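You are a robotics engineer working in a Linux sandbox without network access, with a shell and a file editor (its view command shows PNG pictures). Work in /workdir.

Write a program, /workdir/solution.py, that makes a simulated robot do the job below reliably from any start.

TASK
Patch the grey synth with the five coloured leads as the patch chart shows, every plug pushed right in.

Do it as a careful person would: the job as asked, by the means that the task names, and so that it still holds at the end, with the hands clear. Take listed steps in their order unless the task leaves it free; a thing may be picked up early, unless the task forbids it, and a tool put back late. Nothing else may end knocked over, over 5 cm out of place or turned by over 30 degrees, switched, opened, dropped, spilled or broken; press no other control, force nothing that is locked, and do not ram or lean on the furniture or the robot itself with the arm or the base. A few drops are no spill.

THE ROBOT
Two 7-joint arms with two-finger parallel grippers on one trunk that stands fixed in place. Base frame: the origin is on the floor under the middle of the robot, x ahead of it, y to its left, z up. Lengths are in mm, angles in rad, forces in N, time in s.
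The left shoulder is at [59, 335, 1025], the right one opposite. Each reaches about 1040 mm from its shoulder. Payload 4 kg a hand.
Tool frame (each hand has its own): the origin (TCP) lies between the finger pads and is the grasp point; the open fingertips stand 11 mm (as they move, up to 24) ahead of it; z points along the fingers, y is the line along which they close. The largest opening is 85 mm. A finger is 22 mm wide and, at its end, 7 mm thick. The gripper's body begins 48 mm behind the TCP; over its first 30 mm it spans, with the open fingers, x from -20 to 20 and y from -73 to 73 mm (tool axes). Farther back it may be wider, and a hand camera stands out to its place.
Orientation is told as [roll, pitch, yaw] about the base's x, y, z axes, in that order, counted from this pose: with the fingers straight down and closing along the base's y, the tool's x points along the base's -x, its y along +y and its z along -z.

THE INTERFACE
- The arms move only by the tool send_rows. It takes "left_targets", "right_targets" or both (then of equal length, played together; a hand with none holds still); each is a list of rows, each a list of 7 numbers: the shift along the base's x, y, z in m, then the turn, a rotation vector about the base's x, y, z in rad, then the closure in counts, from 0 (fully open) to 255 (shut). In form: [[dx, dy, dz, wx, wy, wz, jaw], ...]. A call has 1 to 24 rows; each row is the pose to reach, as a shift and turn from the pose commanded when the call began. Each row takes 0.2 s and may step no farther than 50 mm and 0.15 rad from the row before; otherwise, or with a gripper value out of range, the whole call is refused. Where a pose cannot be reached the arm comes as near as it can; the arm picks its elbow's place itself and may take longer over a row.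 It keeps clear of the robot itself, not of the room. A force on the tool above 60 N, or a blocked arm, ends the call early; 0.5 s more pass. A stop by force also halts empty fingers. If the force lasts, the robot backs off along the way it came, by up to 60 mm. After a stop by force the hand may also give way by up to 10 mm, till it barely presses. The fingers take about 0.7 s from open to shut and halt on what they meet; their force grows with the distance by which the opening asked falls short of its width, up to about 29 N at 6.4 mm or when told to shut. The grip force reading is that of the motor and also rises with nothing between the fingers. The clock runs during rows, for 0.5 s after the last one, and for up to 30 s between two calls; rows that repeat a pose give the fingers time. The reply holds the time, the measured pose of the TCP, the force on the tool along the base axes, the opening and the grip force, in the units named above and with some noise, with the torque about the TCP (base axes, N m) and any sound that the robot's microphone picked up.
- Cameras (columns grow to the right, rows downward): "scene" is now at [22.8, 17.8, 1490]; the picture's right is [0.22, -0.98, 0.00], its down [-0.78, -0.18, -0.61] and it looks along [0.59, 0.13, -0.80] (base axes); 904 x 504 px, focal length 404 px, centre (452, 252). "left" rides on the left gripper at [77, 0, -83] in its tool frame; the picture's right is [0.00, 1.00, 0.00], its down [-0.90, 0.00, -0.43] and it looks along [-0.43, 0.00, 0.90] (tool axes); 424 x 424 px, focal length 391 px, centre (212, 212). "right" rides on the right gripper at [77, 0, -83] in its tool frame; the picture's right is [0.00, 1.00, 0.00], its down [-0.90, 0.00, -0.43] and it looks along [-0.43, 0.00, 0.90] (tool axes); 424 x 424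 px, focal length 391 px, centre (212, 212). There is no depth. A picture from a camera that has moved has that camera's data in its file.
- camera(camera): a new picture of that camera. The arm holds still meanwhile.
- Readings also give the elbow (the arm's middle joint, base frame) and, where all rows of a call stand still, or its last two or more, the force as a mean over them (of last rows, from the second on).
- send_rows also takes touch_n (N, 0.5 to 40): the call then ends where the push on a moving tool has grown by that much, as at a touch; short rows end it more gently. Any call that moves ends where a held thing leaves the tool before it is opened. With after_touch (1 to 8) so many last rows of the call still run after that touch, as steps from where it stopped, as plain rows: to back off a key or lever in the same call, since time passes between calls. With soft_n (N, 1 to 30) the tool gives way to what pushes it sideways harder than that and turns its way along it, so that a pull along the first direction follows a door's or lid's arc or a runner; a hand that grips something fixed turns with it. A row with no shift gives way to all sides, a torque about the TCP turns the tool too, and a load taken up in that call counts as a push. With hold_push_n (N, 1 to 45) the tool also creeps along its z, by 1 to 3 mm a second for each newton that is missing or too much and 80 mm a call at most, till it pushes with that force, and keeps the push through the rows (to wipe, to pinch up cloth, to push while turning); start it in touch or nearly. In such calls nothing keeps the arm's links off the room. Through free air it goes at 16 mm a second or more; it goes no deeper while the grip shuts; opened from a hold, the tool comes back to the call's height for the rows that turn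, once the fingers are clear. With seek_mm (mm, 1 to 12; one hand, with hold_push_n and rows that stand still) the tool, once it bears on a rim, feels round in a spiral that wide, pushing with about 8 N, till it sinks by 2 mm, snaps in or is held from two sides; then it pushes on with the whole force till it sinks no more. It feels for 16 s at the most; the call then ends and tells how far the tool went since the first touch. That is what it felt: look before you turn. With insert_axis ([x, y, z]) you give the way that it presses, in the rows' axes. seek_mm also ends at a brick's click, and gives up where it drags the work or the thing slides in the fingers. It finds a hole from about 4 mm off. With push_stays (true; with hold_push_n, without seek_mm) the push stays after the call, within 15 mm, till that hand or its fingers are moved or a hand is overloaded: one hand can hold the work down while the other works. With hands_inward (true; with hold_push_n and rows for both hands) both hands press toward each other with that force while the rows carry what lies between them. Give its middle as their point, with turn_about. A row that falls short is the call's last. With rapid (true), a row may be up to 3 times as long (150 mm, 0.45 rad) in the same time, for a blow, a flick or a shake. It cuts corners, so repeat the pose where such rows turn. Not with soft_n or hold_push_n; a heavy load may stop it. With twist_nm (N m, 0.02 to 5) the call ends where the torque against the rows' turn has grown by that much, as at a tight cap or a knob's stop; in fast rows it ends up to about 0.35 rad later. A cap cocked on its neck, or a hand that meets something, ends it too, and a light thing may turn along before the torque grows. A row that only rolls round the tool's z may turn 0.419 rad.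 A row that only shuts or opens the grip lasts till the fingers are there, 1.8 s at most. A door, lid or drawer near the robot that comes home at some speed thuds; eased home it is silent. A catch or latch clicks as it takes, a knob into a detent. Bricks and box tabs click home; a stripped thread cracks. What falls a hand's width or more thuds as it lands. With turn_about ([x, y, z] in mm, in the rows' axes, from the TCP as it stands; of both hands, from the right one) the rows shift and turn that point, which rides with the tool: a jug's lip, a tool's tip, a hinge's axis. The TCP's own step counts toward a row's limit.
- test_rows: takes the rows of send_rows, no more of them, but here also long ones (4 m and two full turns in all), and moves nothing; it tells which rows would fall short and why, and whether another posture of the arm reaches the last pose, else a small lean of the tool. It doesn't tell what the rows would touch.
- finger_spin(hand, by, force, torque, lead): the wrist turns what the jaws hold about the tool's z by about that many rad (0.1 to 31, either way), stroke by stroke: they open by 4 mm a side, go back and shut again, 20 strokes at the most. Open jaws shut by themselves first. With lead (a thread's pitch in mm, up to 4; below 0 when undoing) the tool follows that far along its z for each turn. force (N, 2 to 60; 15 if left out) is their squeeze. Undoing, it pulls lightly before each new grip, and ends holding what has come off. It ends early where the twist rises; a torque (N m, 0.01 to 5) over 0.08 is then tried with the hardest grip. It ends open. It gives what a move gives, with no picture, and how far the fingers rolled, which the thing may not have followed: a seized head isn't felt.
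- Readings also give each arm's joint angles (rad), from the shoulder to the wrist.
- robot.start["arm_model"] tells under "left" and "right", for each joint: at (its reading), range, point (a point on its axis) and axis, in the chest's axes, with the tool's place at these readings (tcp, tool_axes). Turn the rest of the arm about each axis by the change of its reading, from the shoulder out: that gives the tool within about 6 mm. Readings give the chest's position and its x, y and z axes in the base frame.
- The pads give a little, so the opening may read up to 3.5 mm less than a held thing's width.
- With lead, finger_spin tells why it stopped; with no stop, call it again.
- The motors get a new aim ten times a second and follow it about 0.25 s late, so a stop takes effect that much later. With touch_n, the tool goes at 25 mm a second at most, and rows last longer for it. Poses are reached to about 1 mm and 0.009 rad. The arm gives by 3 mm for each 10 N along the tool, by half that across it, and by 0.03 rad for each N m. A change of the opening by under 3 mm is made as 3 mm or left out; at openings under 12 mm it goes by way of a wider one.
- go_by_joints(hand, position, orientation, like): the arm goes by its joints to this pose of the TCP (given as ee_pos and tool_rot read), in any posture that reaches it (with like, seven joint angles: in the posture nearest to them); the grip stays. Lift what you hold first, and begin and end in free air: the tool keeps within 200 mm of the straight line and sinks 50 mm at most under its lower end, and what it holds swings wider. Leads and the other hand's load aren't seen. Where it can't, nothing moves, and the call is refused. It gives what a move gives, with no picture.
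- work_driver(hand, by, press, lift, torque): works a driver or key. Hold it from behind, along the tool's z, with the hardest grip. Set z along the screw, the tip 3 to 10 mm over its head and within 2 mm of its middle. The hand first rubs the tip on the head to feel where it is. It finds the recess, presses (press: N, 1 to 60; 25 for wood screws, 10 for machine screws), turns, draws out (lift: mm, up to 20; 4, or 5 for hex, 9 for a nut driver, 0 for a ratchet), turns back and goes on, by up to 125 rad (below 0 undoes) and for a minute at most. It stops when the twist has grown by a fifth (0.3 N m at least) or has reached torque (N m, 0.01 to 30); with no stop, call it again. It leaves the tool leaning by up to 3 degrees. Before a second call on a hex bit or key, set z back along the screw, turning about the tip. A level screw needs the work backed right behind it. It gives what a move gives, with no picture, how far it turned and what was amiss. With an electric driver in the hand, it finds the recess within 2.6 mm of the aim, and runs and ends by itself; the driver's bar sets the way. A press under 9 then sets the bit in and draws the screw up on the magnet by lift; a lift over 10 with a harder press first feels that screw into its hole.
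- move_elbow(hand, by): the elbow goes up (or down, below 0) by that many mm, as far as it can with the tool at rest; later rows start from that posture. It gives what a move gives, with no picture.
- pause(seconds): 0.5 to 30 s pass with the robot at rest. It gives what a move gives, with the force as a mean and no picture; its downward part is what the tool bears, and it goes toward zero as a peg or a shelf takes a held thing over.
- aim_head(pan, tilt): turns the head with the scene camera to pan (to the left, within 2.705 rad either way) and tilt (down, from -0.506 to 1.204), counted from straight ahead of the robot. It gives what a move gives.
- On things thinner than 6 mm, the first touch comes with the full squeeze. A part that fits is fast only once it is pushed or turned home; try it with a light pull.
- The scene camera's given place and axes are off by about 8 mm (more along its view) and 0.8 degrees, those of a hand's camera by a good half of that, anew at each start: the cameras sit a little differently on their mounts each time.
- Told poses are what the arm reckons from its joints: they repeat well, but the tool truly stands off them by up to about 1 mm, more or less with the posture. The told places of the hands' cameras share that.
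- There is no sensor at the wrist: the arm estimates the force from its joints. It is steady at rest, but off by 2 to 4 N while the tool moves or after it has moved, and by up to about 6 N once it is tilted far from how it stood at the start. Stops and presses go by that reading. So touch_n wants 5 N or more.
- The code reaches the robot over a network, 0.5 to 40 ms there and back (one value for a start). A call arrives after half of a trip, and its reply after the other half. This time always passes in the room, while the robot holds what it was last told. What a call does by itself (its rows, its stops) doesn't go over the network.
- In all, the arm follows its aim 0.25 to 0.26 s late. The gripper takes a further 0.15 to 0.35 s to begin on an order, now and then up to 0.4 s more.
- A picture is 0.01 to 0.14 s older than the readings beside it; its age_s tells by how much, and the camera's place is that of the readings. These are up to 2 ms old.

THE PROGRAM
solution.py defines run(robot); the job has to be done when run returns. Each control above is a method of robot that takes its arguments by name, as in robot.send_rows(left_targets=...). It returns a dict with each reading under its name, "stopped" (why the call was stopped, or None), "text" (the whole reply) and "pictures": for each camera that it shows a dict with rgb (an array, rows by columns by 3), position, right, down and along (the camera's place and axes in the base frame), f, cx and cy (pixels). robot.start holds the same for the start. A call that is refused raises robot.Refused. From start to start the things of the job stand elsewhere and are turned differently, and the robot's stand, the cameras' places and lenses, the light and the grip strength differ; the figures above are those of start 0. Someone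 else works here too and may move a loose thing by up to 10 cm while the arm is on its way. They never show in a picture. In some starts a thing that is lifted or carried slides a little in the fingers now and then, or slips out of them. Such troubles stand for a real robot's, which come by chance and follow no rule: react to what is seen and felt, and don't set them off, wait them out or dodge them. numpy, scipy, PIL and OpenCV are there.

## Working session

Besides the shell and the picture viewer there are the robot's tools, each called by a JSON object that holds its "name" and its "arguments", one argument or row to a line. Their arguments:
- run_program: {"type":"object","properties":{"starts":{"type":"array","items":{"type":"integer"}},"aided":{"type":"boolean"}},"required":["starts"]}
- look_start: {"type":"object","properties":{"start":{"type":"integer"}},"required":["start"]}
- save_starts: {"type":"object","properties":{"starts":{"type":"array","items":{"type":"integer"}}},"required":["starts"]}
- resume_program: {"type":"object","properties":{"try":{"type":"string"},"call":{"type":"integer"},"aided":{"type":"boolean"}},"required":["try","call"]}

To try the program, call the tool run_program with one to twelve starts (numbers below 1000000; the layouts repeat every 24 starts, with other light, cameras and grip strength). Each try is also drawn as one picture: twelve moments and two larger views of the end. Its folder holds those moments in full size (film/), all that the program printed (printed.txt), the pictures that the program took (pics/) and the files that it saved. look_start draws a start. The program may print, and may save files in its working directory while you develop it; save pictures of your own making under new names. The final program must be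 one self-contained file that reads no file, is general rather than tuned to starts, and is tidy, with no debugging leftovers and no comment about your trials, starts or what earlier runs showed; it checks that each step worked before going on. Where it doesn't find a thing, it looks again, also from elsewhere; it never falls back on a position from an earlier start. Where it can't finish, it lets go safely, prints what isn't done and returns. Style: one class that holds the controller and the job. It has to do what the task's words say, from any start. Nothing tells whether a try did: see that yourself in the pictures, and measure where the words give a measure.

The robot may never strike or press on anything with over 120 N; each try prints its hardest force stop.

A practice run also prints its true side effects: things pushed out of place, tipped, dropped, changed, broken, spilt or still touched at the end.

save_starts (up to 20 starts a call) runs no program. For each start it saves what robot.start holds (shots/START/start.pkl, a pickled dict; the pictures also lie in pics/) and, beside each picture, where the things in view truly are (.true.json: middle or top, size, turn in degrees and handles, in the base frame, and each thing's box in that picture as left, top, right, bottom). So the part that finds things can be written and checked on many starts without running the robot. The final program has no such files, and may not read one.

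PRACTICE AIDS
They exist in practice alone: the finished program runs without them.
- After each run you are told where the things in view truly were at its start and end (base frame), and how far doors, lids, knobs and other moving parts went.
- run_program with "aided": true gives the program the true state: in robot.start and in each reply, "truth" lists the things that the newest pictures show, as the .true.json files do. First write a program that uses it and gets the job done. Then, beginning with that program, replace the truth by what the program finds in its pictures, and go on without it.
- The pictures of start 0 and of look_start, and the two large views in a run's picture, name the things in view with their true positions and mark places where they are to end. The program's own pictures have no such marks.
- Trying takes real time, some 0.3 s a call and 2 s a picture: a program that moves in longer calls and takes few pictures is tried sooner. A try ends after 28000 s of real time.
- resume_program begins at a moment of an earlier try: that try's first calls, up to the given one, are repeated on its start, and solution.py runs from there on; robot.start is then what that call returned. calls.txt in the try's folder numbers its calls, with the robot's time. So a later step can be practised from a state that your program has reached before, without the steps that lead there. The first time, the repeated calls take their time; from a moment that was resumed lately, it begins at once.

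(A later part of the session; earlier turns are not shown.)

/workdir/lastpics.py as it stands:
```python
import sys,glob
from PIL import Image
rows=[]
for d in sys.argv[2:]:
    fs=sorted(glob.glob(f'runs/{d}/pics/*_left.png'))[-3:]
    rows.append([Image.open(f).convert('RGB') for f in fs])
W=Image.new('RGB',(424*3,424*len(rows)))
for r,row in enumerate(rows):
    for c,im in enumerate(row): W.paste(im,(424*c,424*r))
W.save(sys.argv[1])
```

{"name": "run_program", "arguments": {
  "starts": [840003,840004,840006,840008,840010,840011,840012,840016,840019,840020,840021,840023],
  "aided": false
}}

```text
start 840003: the program ran to its end; ended at 946 s after 439 calls; force stops 0; side effects: none; picture: runs/077_start840003/film.png
truly, at the start (base frame, mm): green patch lead middle [431.0, 274.0, 733.0]; green plug middle [506.0, 327.0, 736.0], turned -65.0 degrees; green plug middle [524.0, 294.0, 736.0], turned -69.0 degrees; red patch lead middle [457.0, 208.0, 733.0]; red plug middle [548.0, 228.0, 736.0], turned -87.0 degrees; red plug middle [548.0, 186.0, 736.0], turned -93.0 degrees; white patch lead middle [460.0, 137.0, 733.0]; white plug middle [552.0, 156.0, 736.0], turned -91.0 degrees; white plug middle [551.0, 114.0, 736.0], turned -91.0 degrees; yellow patch lead middle [434.0, 46.0, 733.0]; yellow plug middle [525.0, 71.0, 736.0], turned -88.0 degrees; yellow plug middle [527.0, 29.0, 736.0], turned -88.0 degrees; blue patch lead middle [436.0, -50.0, 733.0]; blue plug middle [524.0, -17.0, 736.0], turned -83.0 degrees; blue plug middle [530.0, -59.0, 736.0], turned -83.0 degrees; model head middle [461.0, -256.0, 740.0], turned -60.0 degrees
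truly, at the end (base frame, mm): green patch lead middle [517.0, 80.0, 783.0]; green plug middle [599.0, 44.0, 802.0], turned 81.0 degrees; green plug middle [608.0, 100.0, 767.0], turned -99.0 degrees; red patch lead middle [536.0, 198.0, 766.0]; red plug middle [628.0, 232.0, 802.0], turned -99.0 degrees; red plug middle [614.0, 138.0, 767.0], turned -99.0 degrees; white patch lead middle [506.0, 7.0, 775.0]; white plug middle [590.0, -12.0, 767.0], turned -99.0 degrees; white plug middle [593.0, 6.0, 802.0], turned 81.0 degrees; yellow patch lead middle [533.0, 156.0, 765.0]; yellow plug middle [625.0, 213.0, 767.0], turned -99.0 degrees; yellow plug middle [605.0, 82.0, 802.0], turned -99.0 degrees; blue patch lead middle [523.0, 111.0, 761.0]; blue plug middle [611.0, 119.0, 802.0], turned -99.0 degrees; blue plug middle [602.0, 63.0, 767.0], turned -99.0 degrees; model hip block middle [465.0, -360.0, 742.0], turned -78.0 degrees

start 840004: the program ran to its end; ended at 977 s after 444 calls; force stops 0; side effects: none; picture: runs/077_start840004/film.png
truly, at the start (base frame, mm): green patch lead middle [448.0, 282.0, 733.0]; green plug middle [538.0, 310.0, 736.0], turned -85.0 degrees; green plug middle [541.0, 269.0, 736.0], turned -85.0 degrees; red patch lead middle [410.0, 223.0, 733.0]; red plug middle [504.0, 231.0, 736.0], turned -98.0 degrees; red plug middle [498.0, 189.0, 736.0], turned -98.0 degrees; white patch lead middle [412.0, 152.0, 733.0]; white plug middle [505.0, 150.0, 736.0], turned -104.0 degrees; white plug middle [495.0, 109.0, 736.0], turned -104.0 degrees; yellow patch lead middle [570.0, -114.0, 733.0]; yellow plug middle [653.0, -67.0, 736.0], turned -74.0 degrees; yellow plug middle [664.0, -108.0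, 736.0], turned -74.0 degrees; blue patch lead middle [454.0, -96.0, 733.0]; blue plug middle [545.0, -72.0, 736.0], turned -89.0 degrees; blue plug middle [546.0, -114.0, 736.0], turned -89.0 degrees; black piano key middle [477.0, -696.0, 744.0], turned -93.0 degrees
truly, at the end (base frame, mm): green patch lead middle [572.0, 97.0, 764.0]; green plug middle [661.0, 122.0, 767.0], turned -94.0 degrees; green plug middle [657.0, 65.0, 802.0], turned -94.0 degrees; red patch lead middle [583.0, 218.0, 789.0]; red plug middle [664.0, 160.0, 767.0], turned -94.0 degrees; red plug middle [670.0, 254.0, 802.0], turned 86.0 degrees; white patch lead middle [568.0, 29.0, 764.0]; white plug middle [654.0, 27.0, 802.0], turned -94.0 degrees; white plug middle [653.0, 8.0, 767.0], turned -94.0 degrees; yellow patch lead middle [581.0, 170.0, 766.0]; yellow plug middle [669.0, 235.0, 767.0], turned -94.0 degrees; yellow plug middle [660.0, 103.0, 802.0], turned -94.0 degrees; blue patch lead middle [575.0, 125.0, 762.0]; blue plug middle [662.0, 141.0, 802.0], turned -94.0 degrees; blue plug middle [658.0, 84.0, 767.0], turned -94.0 degrees; model hip block middle [465.0, -360.0, 742.0], turned -78.0 degrees

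start 840006: the program ran to its end; ended at 951 s after 441 calls; force stops 0; side effects: none; picture: runs/077_start840006/film.png
truly, at the start (base frame, mm): green patch lead middle [517.0, 470.0, 733.0]; green plug middle [606.0, 439.0, 736.0], turned -122.0 degrees; green plug middle [583.0, 403.0, 736.0], turned -122.0 degrees; red patch lead middle [460.0, 318.0, 733.0]; red plug middle [553.0, 306.0, 736.0], turned -111.0 degrees; red plug middle [538.0, 266.0, 736.0], turned -111.0 degrees; white patch lead middle [462.0, 134.0, 733.0]; white plug middle [545.0, 176.0, 736.0], turned -76.0 degrees; white plug middle [556.0, 135.0, 736.0], turned -76.0 degrees; yellow patch lead middle [440.0, 48.0, 733.0]; yellow plug middle [527.0, 86.0, 736.0], turned -79.0 degrees; yellow plug middle [534.0, 45.0, 736.0], turned -79.0 degrees; blue patch lead middle [556.0, -84.0, 733.0]; blue plug middle [649.0, -71.0, 736.0], turned -95.0 degrees; blue plug middle [645.0, -112.0, 736.0], turned -95.0 degrees; model head middle [461.0, -206.0, 740.0], turned -60.0 degrees
truly, at the end (base frame, mm): green patch lead middle [516.0, 91.0, 784.0]; green plug middle [600.0, 62.0, 802.0], turned 86.0 degrees; green plug middle [604.0, 119.0, 767.0], turned -94.0 degrees; red patch lead middle [522.0, 209.0, 779.0]; red plug middle [614.0, 252.0, 802.0], turned -94.0 degrees; red plug middle [607.0, 157.0, 767.0], turned -94.0 degrees; white patch lead middle [511.0, 18.0, 774.0]; white plug middle [596.0, 5.0, 767.0], turned -94.0 degrees; white plug middle [598.0, 24.0, 802.0], turned 86.0 degrees; yellow patch lead middle [523.0, 167.0, 776.0]; yellow plug middle [603.0, 100.0, 802.0], turned 86.0 degrees; yellow plug middle [612.0, 233.0, 767.0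], turned -94.0 degrees; blue patch lead middle [517.0, 115.0, 765.0]; blue plug middle [602.0, 81.0, 767.0], turned 86.0 degrees; blue plug middle [606.0, 138.0, 802.0], turned -94.0 degrees; model hip block middle [465.0, -310.0, 742.0], turned -78.0 degrees

start 840008: the program ran to its end; ended at 1193 s after 564 calls; force stops 0; side effects: none; picture: runs/077_start840008/film.png
truly, at the start (base frame, mm): green patch lead middle [596.0, 414.0, 733.0]; green plug middle [687.0, 392.0, 736.0], turned -116.0 degrees; green plug middle [668.0, 354.0, 736.0], turned -116.0 degrees; red patch lead middle [494.0, 269.0, 733.0]; red plug middle [585.0, 295.0, 736.0], turned -87.0 degrees; red plug middle [585.0, 253.0, 736.0], turned -84.0 degrees; white patch lead middle [461.0, 183.0, 733.0]; white plug middle [551.0, 188.0, 736.0], turned -95.0 degrees; white plug middle [553.0, 174.0, 736.0], turned -87.0 degrees; yellow patch lead middle [509.0, 97.0, 736.0]; yellow plug middle [593.0, 111.0, 737.0], turned 108.0 degrees; yellow plug middle [602.0, 85.0, 736.0], turned 77.0 degrees; blue patch lead middle [517.0, 24.0, 733.0]; blue plug middle [616.0, 3.0, 736.0], turned -110.0 degrees; blue plug middle [586.0, -26.0, 736.0], turned -106.0 degrees; black piano key middle [528.0, -646.0, 744.0], turned -93.0 degrees
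truly, at the end (base frame, mm): green patch lead middle [595.0, 132.0, 783.0]; green plug middle [674.0, 90.0, 802.0], turned 77.0 degrees; red patch lead middle [626.0, 253.0, 790.0]; red plug middle [717.0, 275.0, 802.0], turned 77.0 degrees; white patch lead middle [581.0, 56.0, 771.0]; white plug middle [662.0, 34.0, 767.0], turned -103.0 degrees; white plug middle [666.0, 53.0, 802.0], turned 77.0 degrees; yellow patch lead middle [615.0, 209.0, 775.0]; yellow plug middle [683.0, 127.0, 802.0], turned 77.0 degrees; yellow plug middle [713.0, 256.0, 767.0], turned 77.0 degrees; blue patch lead middle [600.0, 154.0, 765.0]; blue plug middle [679.0, 108.0, 767.0], turned 77.0 degrees; blue plug middle [692.0, 164.0, 802.0], turned -103.0 degrees; model hip block middle [515.0, -310.0, 742.0], turned -78.0 degrees; model head middle [511.0, -205.0, 740.0], turned -60.0 degrees

start 840010: the program ran to its end; ended at 883 s after 406 calls; force stops 0; side effects: none; picture: runs/077_start840010/film.png
truly, at the start (base frame, mm): green patch lead middle [577.0, 432.0, 733.0]; green plug middle [644.0, 498.0, 736.0], turned -58.0 degrees; green plug middle [666.0, 462.0, 736.0], turned -58.0 degrees; red patch lead middle [422.0, 302.0, 733.0]; red plug middle [512.0, 329.0, 736.0], turned -86.0 degrees; red plug middle [515.0, 287.0, 736.0], turned -86.0 degrees; white patch lead middle [452.0, 242.0, 733.0]; white plug middle [546.0, 247.0, 736.0], turned -99.0 degrees; white plug middle [539.0, 206.0, 736.0], turned -99.0 degrees; yellow patch lead middle [426.0, 108.0, 733.0]; yellow plug middle [512.0, 145.0, 736.0], turned -80.0 degrees; yellow plug middle [520.0, 104.0, 736.0], turned -80.0 degrees; blue patch lead middle [557.0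, -6.0, 733.0]; blue plug middle [651.0, -13.0, 736.0], turned -108.0 degrees; blue plug middle [638.0, -53.0, 736.0], turned -108.0 degrees; model head middle [461.0, -156.0, 740.0], turned -60.0 degrees
truly, at the end (base frame, mm): green patch lead middle [583.0, 104.0, 765.0]; green plug middle [654.0, 165.0, 767.0], turned -71.0 degrees; green plug middle [673.0, 111.0, 802.0], turned -70.0 degrees; red patch lead middle [545.0, 223.0, 790.0]; red plug middle [641.0, 201.0, 767.0], turned -71.0 degrees; red plug middle [610.0, 290.0, 802.0], turned 110.0 degrees; white patch lead middle [607.0, 36.0, 777.0]; white plug middle [692.0, 58.0, 767.0], turned -70.0 degrees; white plug middle [686.0, 76.0, 802.0], turned 110.0 degrees; yellow patch lead middle [560.0, 180.0, 768.0]; yellow plug middle [616.0, 273.0, 767.0], turned -70.0 degrees; yellow plug middle [660.0, 147.0, 802.0], turned -71.0 degrees; blue patch lead middle [575.0, 132.0, 779.0]; blue plug middle [667.0, 129.0, 767.0], turned -71.0 degrees; blue plug middle [648.0, 183.0, 802.0], turned 109.0 degrees; model hip block middle [465.0, -260.0, 742.0], turned -78.0 degrees

start 840011: the program ran to its end; ended at 921 s after 441 calls; force stops 0; side effects: none; picture: runs/077_start840011/film.png
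truly, at the start (base frame, mm): green patch lead middle [415.0, 434.0, 733.0]; green plug middle [508.0, 421.0, 736.0], turned -110.0 degrees; green plug middle [493.0, 382.0, 736.0], turned -110.0 degrees; red patch lead middle [567.0, 458.0, 733.0]; red plug middle [661.0, 448.0, 736.0], turned -109.0 degrees; red plug middle [647.0, 409.0, 736.0], turned -109.0 degrees; white patch lead middle [430.0, 223.0, 733.0]; white plug middle [521.0, 245.0, 736.0], turned -89.0 degrees; white plug middle [522.0, 203.0, 736.0], turned -89.0 degrees; yellow patch lead middle [405.0, 116.0, 733.0]; yellow plug middle [497.0, 139.0, 736.0], turned -89.0 degrees; yellow plug middle [498.0, 97.0, 736.0], turned -89.0 degrees; blue patch lead middle [466.0, -39.0, 733.0]; blue plug middle [544.0, 14.0, 736.0], turned -69.0 degrees; blue plug middle [559.0, -25.0, 736.0], turned -69.0 degrees; model head middle [461.0, -155.0, 740.0], turned -60.0 degrees
truly, at the end (base frame, mm): green patch lead middle [520.0, 158.0, 765.0]; green plug middle [611.0, 179.0, 767.0], turned -99.0 degrees; green plug middle [602.0, 123.0, 802.0], turned -99.0 degrees; red patch lead middle [541.0, 282.0, 788.0]; red plug middle [631.0, 311.0, 802.0], turned 81.0 degrees; white patch lead middle [510.0, 86.0, 773.0]; white plug middle [594.0, 66.0, 767.0], turned -99.0 degrees; white plug middle [597.0, 85.0, 802.0], turned 81.0 degrees; yellow patch lead middle [535.0, 243.0, 780.0]; yellow plug middle [608.0, 160.0, 802.0], turned -99.0 degrees; yellow plug middle [628.0, 292.0, 767.0], turned 82.0 degrees; blue patch lead middle [524.0, 184.0, 765.0]; blue plug middle [614.0, 198.0, 802.0], turned -99.0 degrees; blue plug middle [605.0, 141.0, 767.0], turned -99.0 degrees; model hip block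 middle [465.0, -260.0, 742.0], turned -78.0 degrees; black piano key middle [478.0, -596.0, 744.0], turned -93.0 degrees

start 840012: the program ran to its end; ended at 974 s after 444 calls; force stops 0; side effects: none; picture: runs/077_start840012/film.png
truly, at the start (base frame, mm): green patch lead middle [566.0, 461.0, 733.0]; green plug middle [654.0, 492.0, 736.0], turned -83.0 degrees; green plug middle [659.0, 450.0, 736.0], turned -83.0 degrees; red patch lead middle [466.0, 386.0, 733.0]; red plug middle [558.0, 407.0, 736.0], turned -90.0 degrees; red plug middle [558.0, 365.0, 736.0], turned -90.0 degrees; white patch lead middle [512.0, 323.0, 733.0]; white plug middle [605.0, 335.0, 736.0], turned -95.0 degrees; white plug middle [601.0, 293.0, 736.0], turned -95.0 degrees; yellow patch lead middle [506.0, 222.0, 733.0]; yellow plug middle [599.0, 231.0, 736.0], turned -98.0 degrees; yellow plug middle [594.0, 189.0, 736.0], turned -97.0 degrees; blue patch lead middle [499.0, 44.0, 733.0]; blue plug middle [593.0, 50.0, 736.0], turned -100.0 degrees; blue plug middle [586.0, 9.0, 736.0], turned -100.0 degrees; model head middle [461.0, -156.0, 740.0], turned -60.0 degrees
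truly, at the end (base frame, mm): green patch lead middle [560.0, 209.0, 783.0]; green plug middle [645.0, 179.0, 802.0], turned 86.0 degrees; green plug middle [649.0, 236.0, 767.0], turned -94.0 degrees; red patch lead middle [572.0, 333.0, 789.0]; red plug middle [651.0, 274.0, 767.0], turned -94.0 degrees; red plug middle [658.0, 369.0, 802.0], turned 86.0 degrees; white patch lead middle [555.0, 136.0, 774.0]; white plug middle [640.0, 123.0, 767.0], turned -94.0 degrees; white plug middle [642.0, 142.0, 802.0], turned 86.0 degrees; yellow patch lead middle [568.0, 285.0, 783.0]; yellow plug middle [647.0, 217.0, 802.0], turned 86.0 degrees; yellow plug middle [657.0, 350.0, 767.0], turned -94.0 degrees; blue patch lead middle [561.0, 239.0, 765.0]; blue plug middle [650.0, 255.0, 802.0], turned -94.0 degrees; blue plug middle [646.0, 198.0, 767.0], turned -94.0 degrees; model hip block middle [465.0, -260.0, 742.0], turned -78.0 degrees

start 840016: the program ran to its end; ended at 981 s after 460 calls; force stops 0; side effects: none; picture: runs/077_start840016/film.png
truly, at the start (base frame, mm): green patch lead middle [573.0, 385.0, 733.0]; green plug middle [666.0, 374.0, 736.0], turned -109.0 degrees; green plug middle [653.0, 335.0, 736.0], turned -109.0 degrees; red patch lead middle [462.0, 271.0, 733.0]; red plug middle [553.0, 245.0, 736.0], turned -119.0 degrees; red plug middle [532.0, 208.0, 736.0], turned -119.0 degrees; white patch lead middle [438.0, 120.0, 733.0]; white plug middle [530.0, 136.0, 736.0], turned -93.0 degrees; white plug middle [529.0, 94.0, 736.0], turned -93.0 degrees; yellow patch lead middle [561.0, -124.0, 733.0]; yellow plug middle [627.0, -58.0, 736.0], turned -58.0 degrees; yellow plug middle [650.0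, -93.0, 736.0], turned -58.0 degrees; blue patch lead middle [467.0, -146.0, 733.0]; blue plug middle [531.0, -78.0, 736.0], turned -56.0 degrees; blue plug middle [554.0, -113.0, 736.0], turned -57.0 degrees; lamp arm middle [558.0, -238.0, 759.0], turned -100.0 degrees
truly, at the end (base frame, mm): green patch lead middle [513.0, 97.0, 762.0]; green plug middle [598.0, 133.0, 767.0], turned -89.0 degrees; green plug middle [600.0, 76.0, 802.0], turned -88.0 degrees; red patch lead middle [512.0, 222.0, 791.0]; red plug middle [597.0, 171.0, 767.0], turned -89.0 degrees; red plug middle [595.0, 266.0, 802.0], turned 91.0 degrees; white patch lead middle [515.0, 25.0, 774.0]; white plug middle [601.0, 19.0, 767.0], turned -89.0 degrees; white plug middle [600.0, 38.0, 802.0], turned 91.0 degrees; yellow patch lead middle [513.0, 173.0, 783.0]; yellow plug middle [599.0, 114.0, 802.0], turned 91.0 degrees; yellow plug middle [595.0, 247.0, 767.0], turned -88.0 degrees; blue patch lead middle [513.0, 121.0, 770.0]; blue plug middle [599.0, 95.0, 767.0], turned -89.0 degrees; blue plug middle [598.0, 152.0, 802.0], turned -88.0 degrees; model hip block middle [465.0, -360.0, 742.0], turned -78.0 degrees

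start 840019: the program ran to its end; ended at 963 s after 440 calls; force stops 0; side effects: none; picture: runs/077_start840019/film.png
truly, at the start (base frame, mm): green patch lead middle [516.0, 381.0, 733.0]; green plug middle [605.0, 353.0, 736.0], turned -120.0 degrees; green plug middle [584.0, 317.0, 736.0], turned -120.0 degrees; red patch lead middle [429.0, 256.0, 733.0]; red plug middle [522.0, 243.0, 736.0], turned -111.0 degrees; red plug middle [507.0, 204.0, 736.0], turned -111.0 degrees; white patch lead middle [450.0, 86.0, 733.0]; white plug middle [536.0, 125.0, 736.0], turned -78.0 degrees; white plug middle [544.0, 84.0, 736.0], turned -78.0 degrees; yellow patch lead middle [454.0, 8.0, 733.0]; yellow plug middle [542.0, 40.0, 736.0], turned -83.0 degrees; yellow plug middle [547.0, -2.0, 736.0], turned -83.0 degrees; blue patch lead middle [568.0, -125.0, 733.0]; blue plug middle [662.0, -127.0, 736.0], turned -104.0 degrees; blue plug middle [651.0, -168.0, 736.0], turned -104.0 degrees; model head middle [461.0, -256.0, 740.0], turned -60.0 degrees
truly, at the end (base frame, mm): green patch lead middle [502.0, 70.0, 762.0]; green plug middle [588.0, 94.0, 767.0], turned -92.0 degrees; green plug middle [586.0, 37.0, 802.0], turned -92.0 degrees; red patch lead middle [507.0, 189.0, 788.0]; red plug middle [590.0, 132.0, 767.0], turned -92.0 degrees; red plug middle [593.0, 227.0, 802.0], turned 88.0 degrees; white patch lead middle [498.0, -1.0, 764.0]; white plug middle [585.0, 0.0, 802.0], turned -92.0 degrees; white plug middle [584.0, -20.0, 767.0], turned -92.0 degrees; yellow patch lead middle [505.0, 142.0, 772.0]; yellow plug middle [592.0, 208.0, 767.0], turned -92.0 degrees; yellow plug middle [588.0, 76.0, 802.0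], turned -92.0 degrees; blue patch lead middle [501.0, 85.0, 765.0]; blue plug middle [587.0, 56.0, 767.0], turned 88.0 degrees; blue plug middle [589.0, 113.0, 802.0], turned -92.0 degrees; model hip block middle [465.0, -360.0, 742.0], turned -78.0 degrees

start 840020: the program ran to its end; ended at 1254 s after 604 calls; force stops 0; side effects: none; picture: runs/077_start840020/film.png
truly, at the start (base frame, mm): green patch lead middle [514.0, 380.0, 733.0]; green plug middle [607.0, 371.0, 736.0], turned -108.0 degrees; green plug middle [594.0, 331.0, 736.0], turned -108.0 degrees; red patch lead middle [558.0, 203.0, 734.0]; red plug middle [639.0, 252.0, 736.0], turned -72.0 degrees; red plug middle [651.0, 211.0, 736.0], turned -70.0 degrees; white patch lead middle [569.0, 195.0, 735.0]; white plug middle [658.0, 160.0, 736.0], turned -121.0 degrees; white plug middle [629.0, 126.0, 736.0], turned -127.0 degrees; yellow patch lead middle [468.0, -17.0, 733.0]; yellow plug middle [527.0, 56.0, 736.0], turned -52.0 degrees; yellow plug middle [553.0, 23.0, 736.0], turned -52.0 degrees; blue patch lead middle [566.0, -62.0, 733.0]; blue plug middle [648.0, -15.0, 736.0], turned -74.0 degrees; blue plug middle [660.0, -56.0, 736.0], turned -74.0 degrees; model head middle [511.0, -256.0, 740.0], turned -60.0 degrees
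truly, at the end (base frame, mm): green patch lead middle [612.0, 114.0, 768.0]; green plug middle [700.0, 89.0, 802.0], turned -88.0 degrees; green plug middle [699.0, 146.0, 767.0], turned 92.0 degrees; red patch lead middle [614.0, 240.0, 772.0]; red plug middle [698.0, 184.0, 767.0], turned -89.0 degrees; red plug middle [695.0, 279.0, 802.0], turned -88.0 degrees; white patch lead middle [620.0, 44.0, 764.0]; white plug middle [702.0, 32.0, 767.0], turned -88.0 degrees; white plug middle [702.0, 51.0, 802.0], turned -88.0 degrees; yellow patch lead middle [616.0, 187.0, 763.0]; yellow plug middle [695.0, 260.0, 767.0], turned -88.0 degrees; yellow plug middle [699.0, 127.0, 802.0], turned -88.0 degrees; blue patch lead middle [613.0, 135.0, 762.0]; blue plug middle [698.0, 165.0, 802.0], turned -88.0 degrees; blue plug middle [700.0, 108.0, 767.0], turned -88.0 degrees; model hip block middle [515.0, -360.0, 742.0], turned -78.0 degrees

start 840021: the program ran to its end; ended at 1121 s after 524 calls; force stops 0; side effects: none; picture: runs/077_start840021/film.png
truly, at the start (base frame, mm): green patch lead middle [472.0, 360.0, 733.0]; green plug middle [565.0, 360.0, 736.0], turned -103.0 degrees; green plug middle [556.0, 319.0, 736.0], turned -103.0 degrees; red patch lead middle [466.0, 253.0, 733.0]; red plug middle [557.0, 278.0, 736.0], turned -88.0 degrees; red plug middle [558.0, 236.0, 736.0], turned -88.0 degrees; white patch lead middle [494.0, 136.0, 733.0]; white plug middle [578.0, 177.0, 736.0], turned -76.0 degrees; white plug middle [588.0, 136.0, 736.0], turned -76.0 degrees; yellow patch lead middle [510.0, 70.0, 734.0]; yellow plug middle [603.0, 100.0, 736.0], turned -84.0 degrees; yellow plug middle [601.0, 54.0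, 736.0], turned -84.0 degrees; blue patch lead middle [507.0, 25.0, 734.0]; blue plug middle [600.0, 11.0, 736.0], turned -109.0 degrees; blue plug middle [587.0, -24.0, 736.0], turned -111.0 degrees; model head middle [511.0, -206.0, 740.0], turned -60.0 degrees
truly, at the end (base frame, mm): green patch lead middle [595.0, 198.0, 762.0]; green plug middle [687.0, 201.0, 767.0], turned -110.0 degrees; green plug middle [668.0, 147.0, 802.0], turned -110.0 degrees; red patch lead middle [644.0, 313.0, 776.0]; red plug middle [733.0, 326.0, 802.0], turned -106.0 degrees; white patch lead middle [573.0, 136.0, 761.0]; white plug middle [655.0, 111.0, 802.0], turned -110.0 degrees; white plug middle [648.0, 93.0, 767.0], turned -110.0 degrees; yellow patch lead middle [624.0, 270.0, 766.0]; yellow plug middle [726.0, 308.0, 767.0], turned -110.0 degrees; yellow plug middle [681.0, 183.0, 802.0], turned -110.0 degrees; blue patch lead middle [605.0, 225.0, 762.0]; blue plug middle [694.0, 219.0, 802.0], turned -110.0 degrees; blue plug middle [674.0, 165.0, 767.0], turned -110.0 degrees; model hip block middle [515.0, -310.0, 742.0], turned -78.0 degrees; model head middle [511.0, -206.0, 740.0], turned -60.0 degrees

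start 840023: the program ran to its end; ended at 977 s after 451 calls; force stops 0; side effects: none; picture: runs/077_start840023/film.png
truly, at the start (base frame, mm): green patch lead middle [466.0, 466.0, 733.0]; green plug middle [558.0, 448.0, 736.0], turned -114.0 degrees; green plug middle [542.0, 409.0, 736.0], turned -113.0 degrees; red patch lead middle [487.0, 372.0, 733.0]; red plug middle [579.0, 354.0, 736.0], turned -114.0 degrees; red plug middle [562.0, 316.0, 736.0], turned -114.0 degrees; white patch lead middle [463.0, 246.0, 736.0]; white plug middle [549.0, 263.0, 737.0], turned 107.0 degrees; white plug middle [555.0, 244.0, 736.0], turned 83.0 degrees; yellow patch lead middle [491.0, 156.0, 733.0]; yellow plug middle [586.0, 149.0, 736.0], turned -102.0 degrees; yellow plug middle [572.0, 111.0, 736.0], turned -109.0 degrees; blue patch lead middle [454.0, 45.0, 733.0]; blue plug middle [545.0, 65.0, 736.0], turned -91.0 degrees; blue plug middle [545.0, 23.0, 736.0], turned -91.0 degrees; model head middle [511.0, -155.0, 740.0], turned -60.0 degrees
truly, at the end (base frame, mm): green patch lead middle [599.0, 267.0, 765.0]; green plug middle [675.0, 219.0, 802.0], turned -108.0 degrees; red patch lead middle [645.0, 385.0, 778.0]; red plug middle [733.0, 400.0, 802.0], turned -106.0 degrees; white patch lead middle [579.0, 198.0, 769.0]; white plug middle [663.0, 182.0, 802.0], turned -108.0 degrees; white plug middle [657.0, 164.0, 767.0], turned 72.0 degrees; yellow patch lead middle [628.0, 348.0, 779.0]; yellow plug middle [686.0, 255.0, 802.0], turned -108.0 degrees; yellow plug middle [727.0, 381.0, 767.0], turned 72.0 degrees; blue patch lead middle [607.0, 292.0, 765.0]; blue plug middle [698.0, 291.0, 802.0], turned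 -108.0 degrees; blue plug middle [681.0, 237.0, 767.0], turned -108.0 degrees; model hip block middle [515.0, -260.0, 742.0], turned -78.0 degrees; black piano key middle [528.0, -596.0, 744.0], turned -93.0 degrees
```

```bash
cd /workdir && cmp solution.py final_077.py && echo same && python3 lastpics.py /tmp/x.png 077_start840008 077_start840011 077_start840021 077_start840023 && ls runs | tail -15
```

```text
same
074_start816023
075_start816023
076_start816023
077_start840003
077_start840004
077_start840006
077_start840008
077_start840010
077_start840011
077_start840012
077_start840016
077_start840019
077_start840020
077_start840021
077_start840023
```

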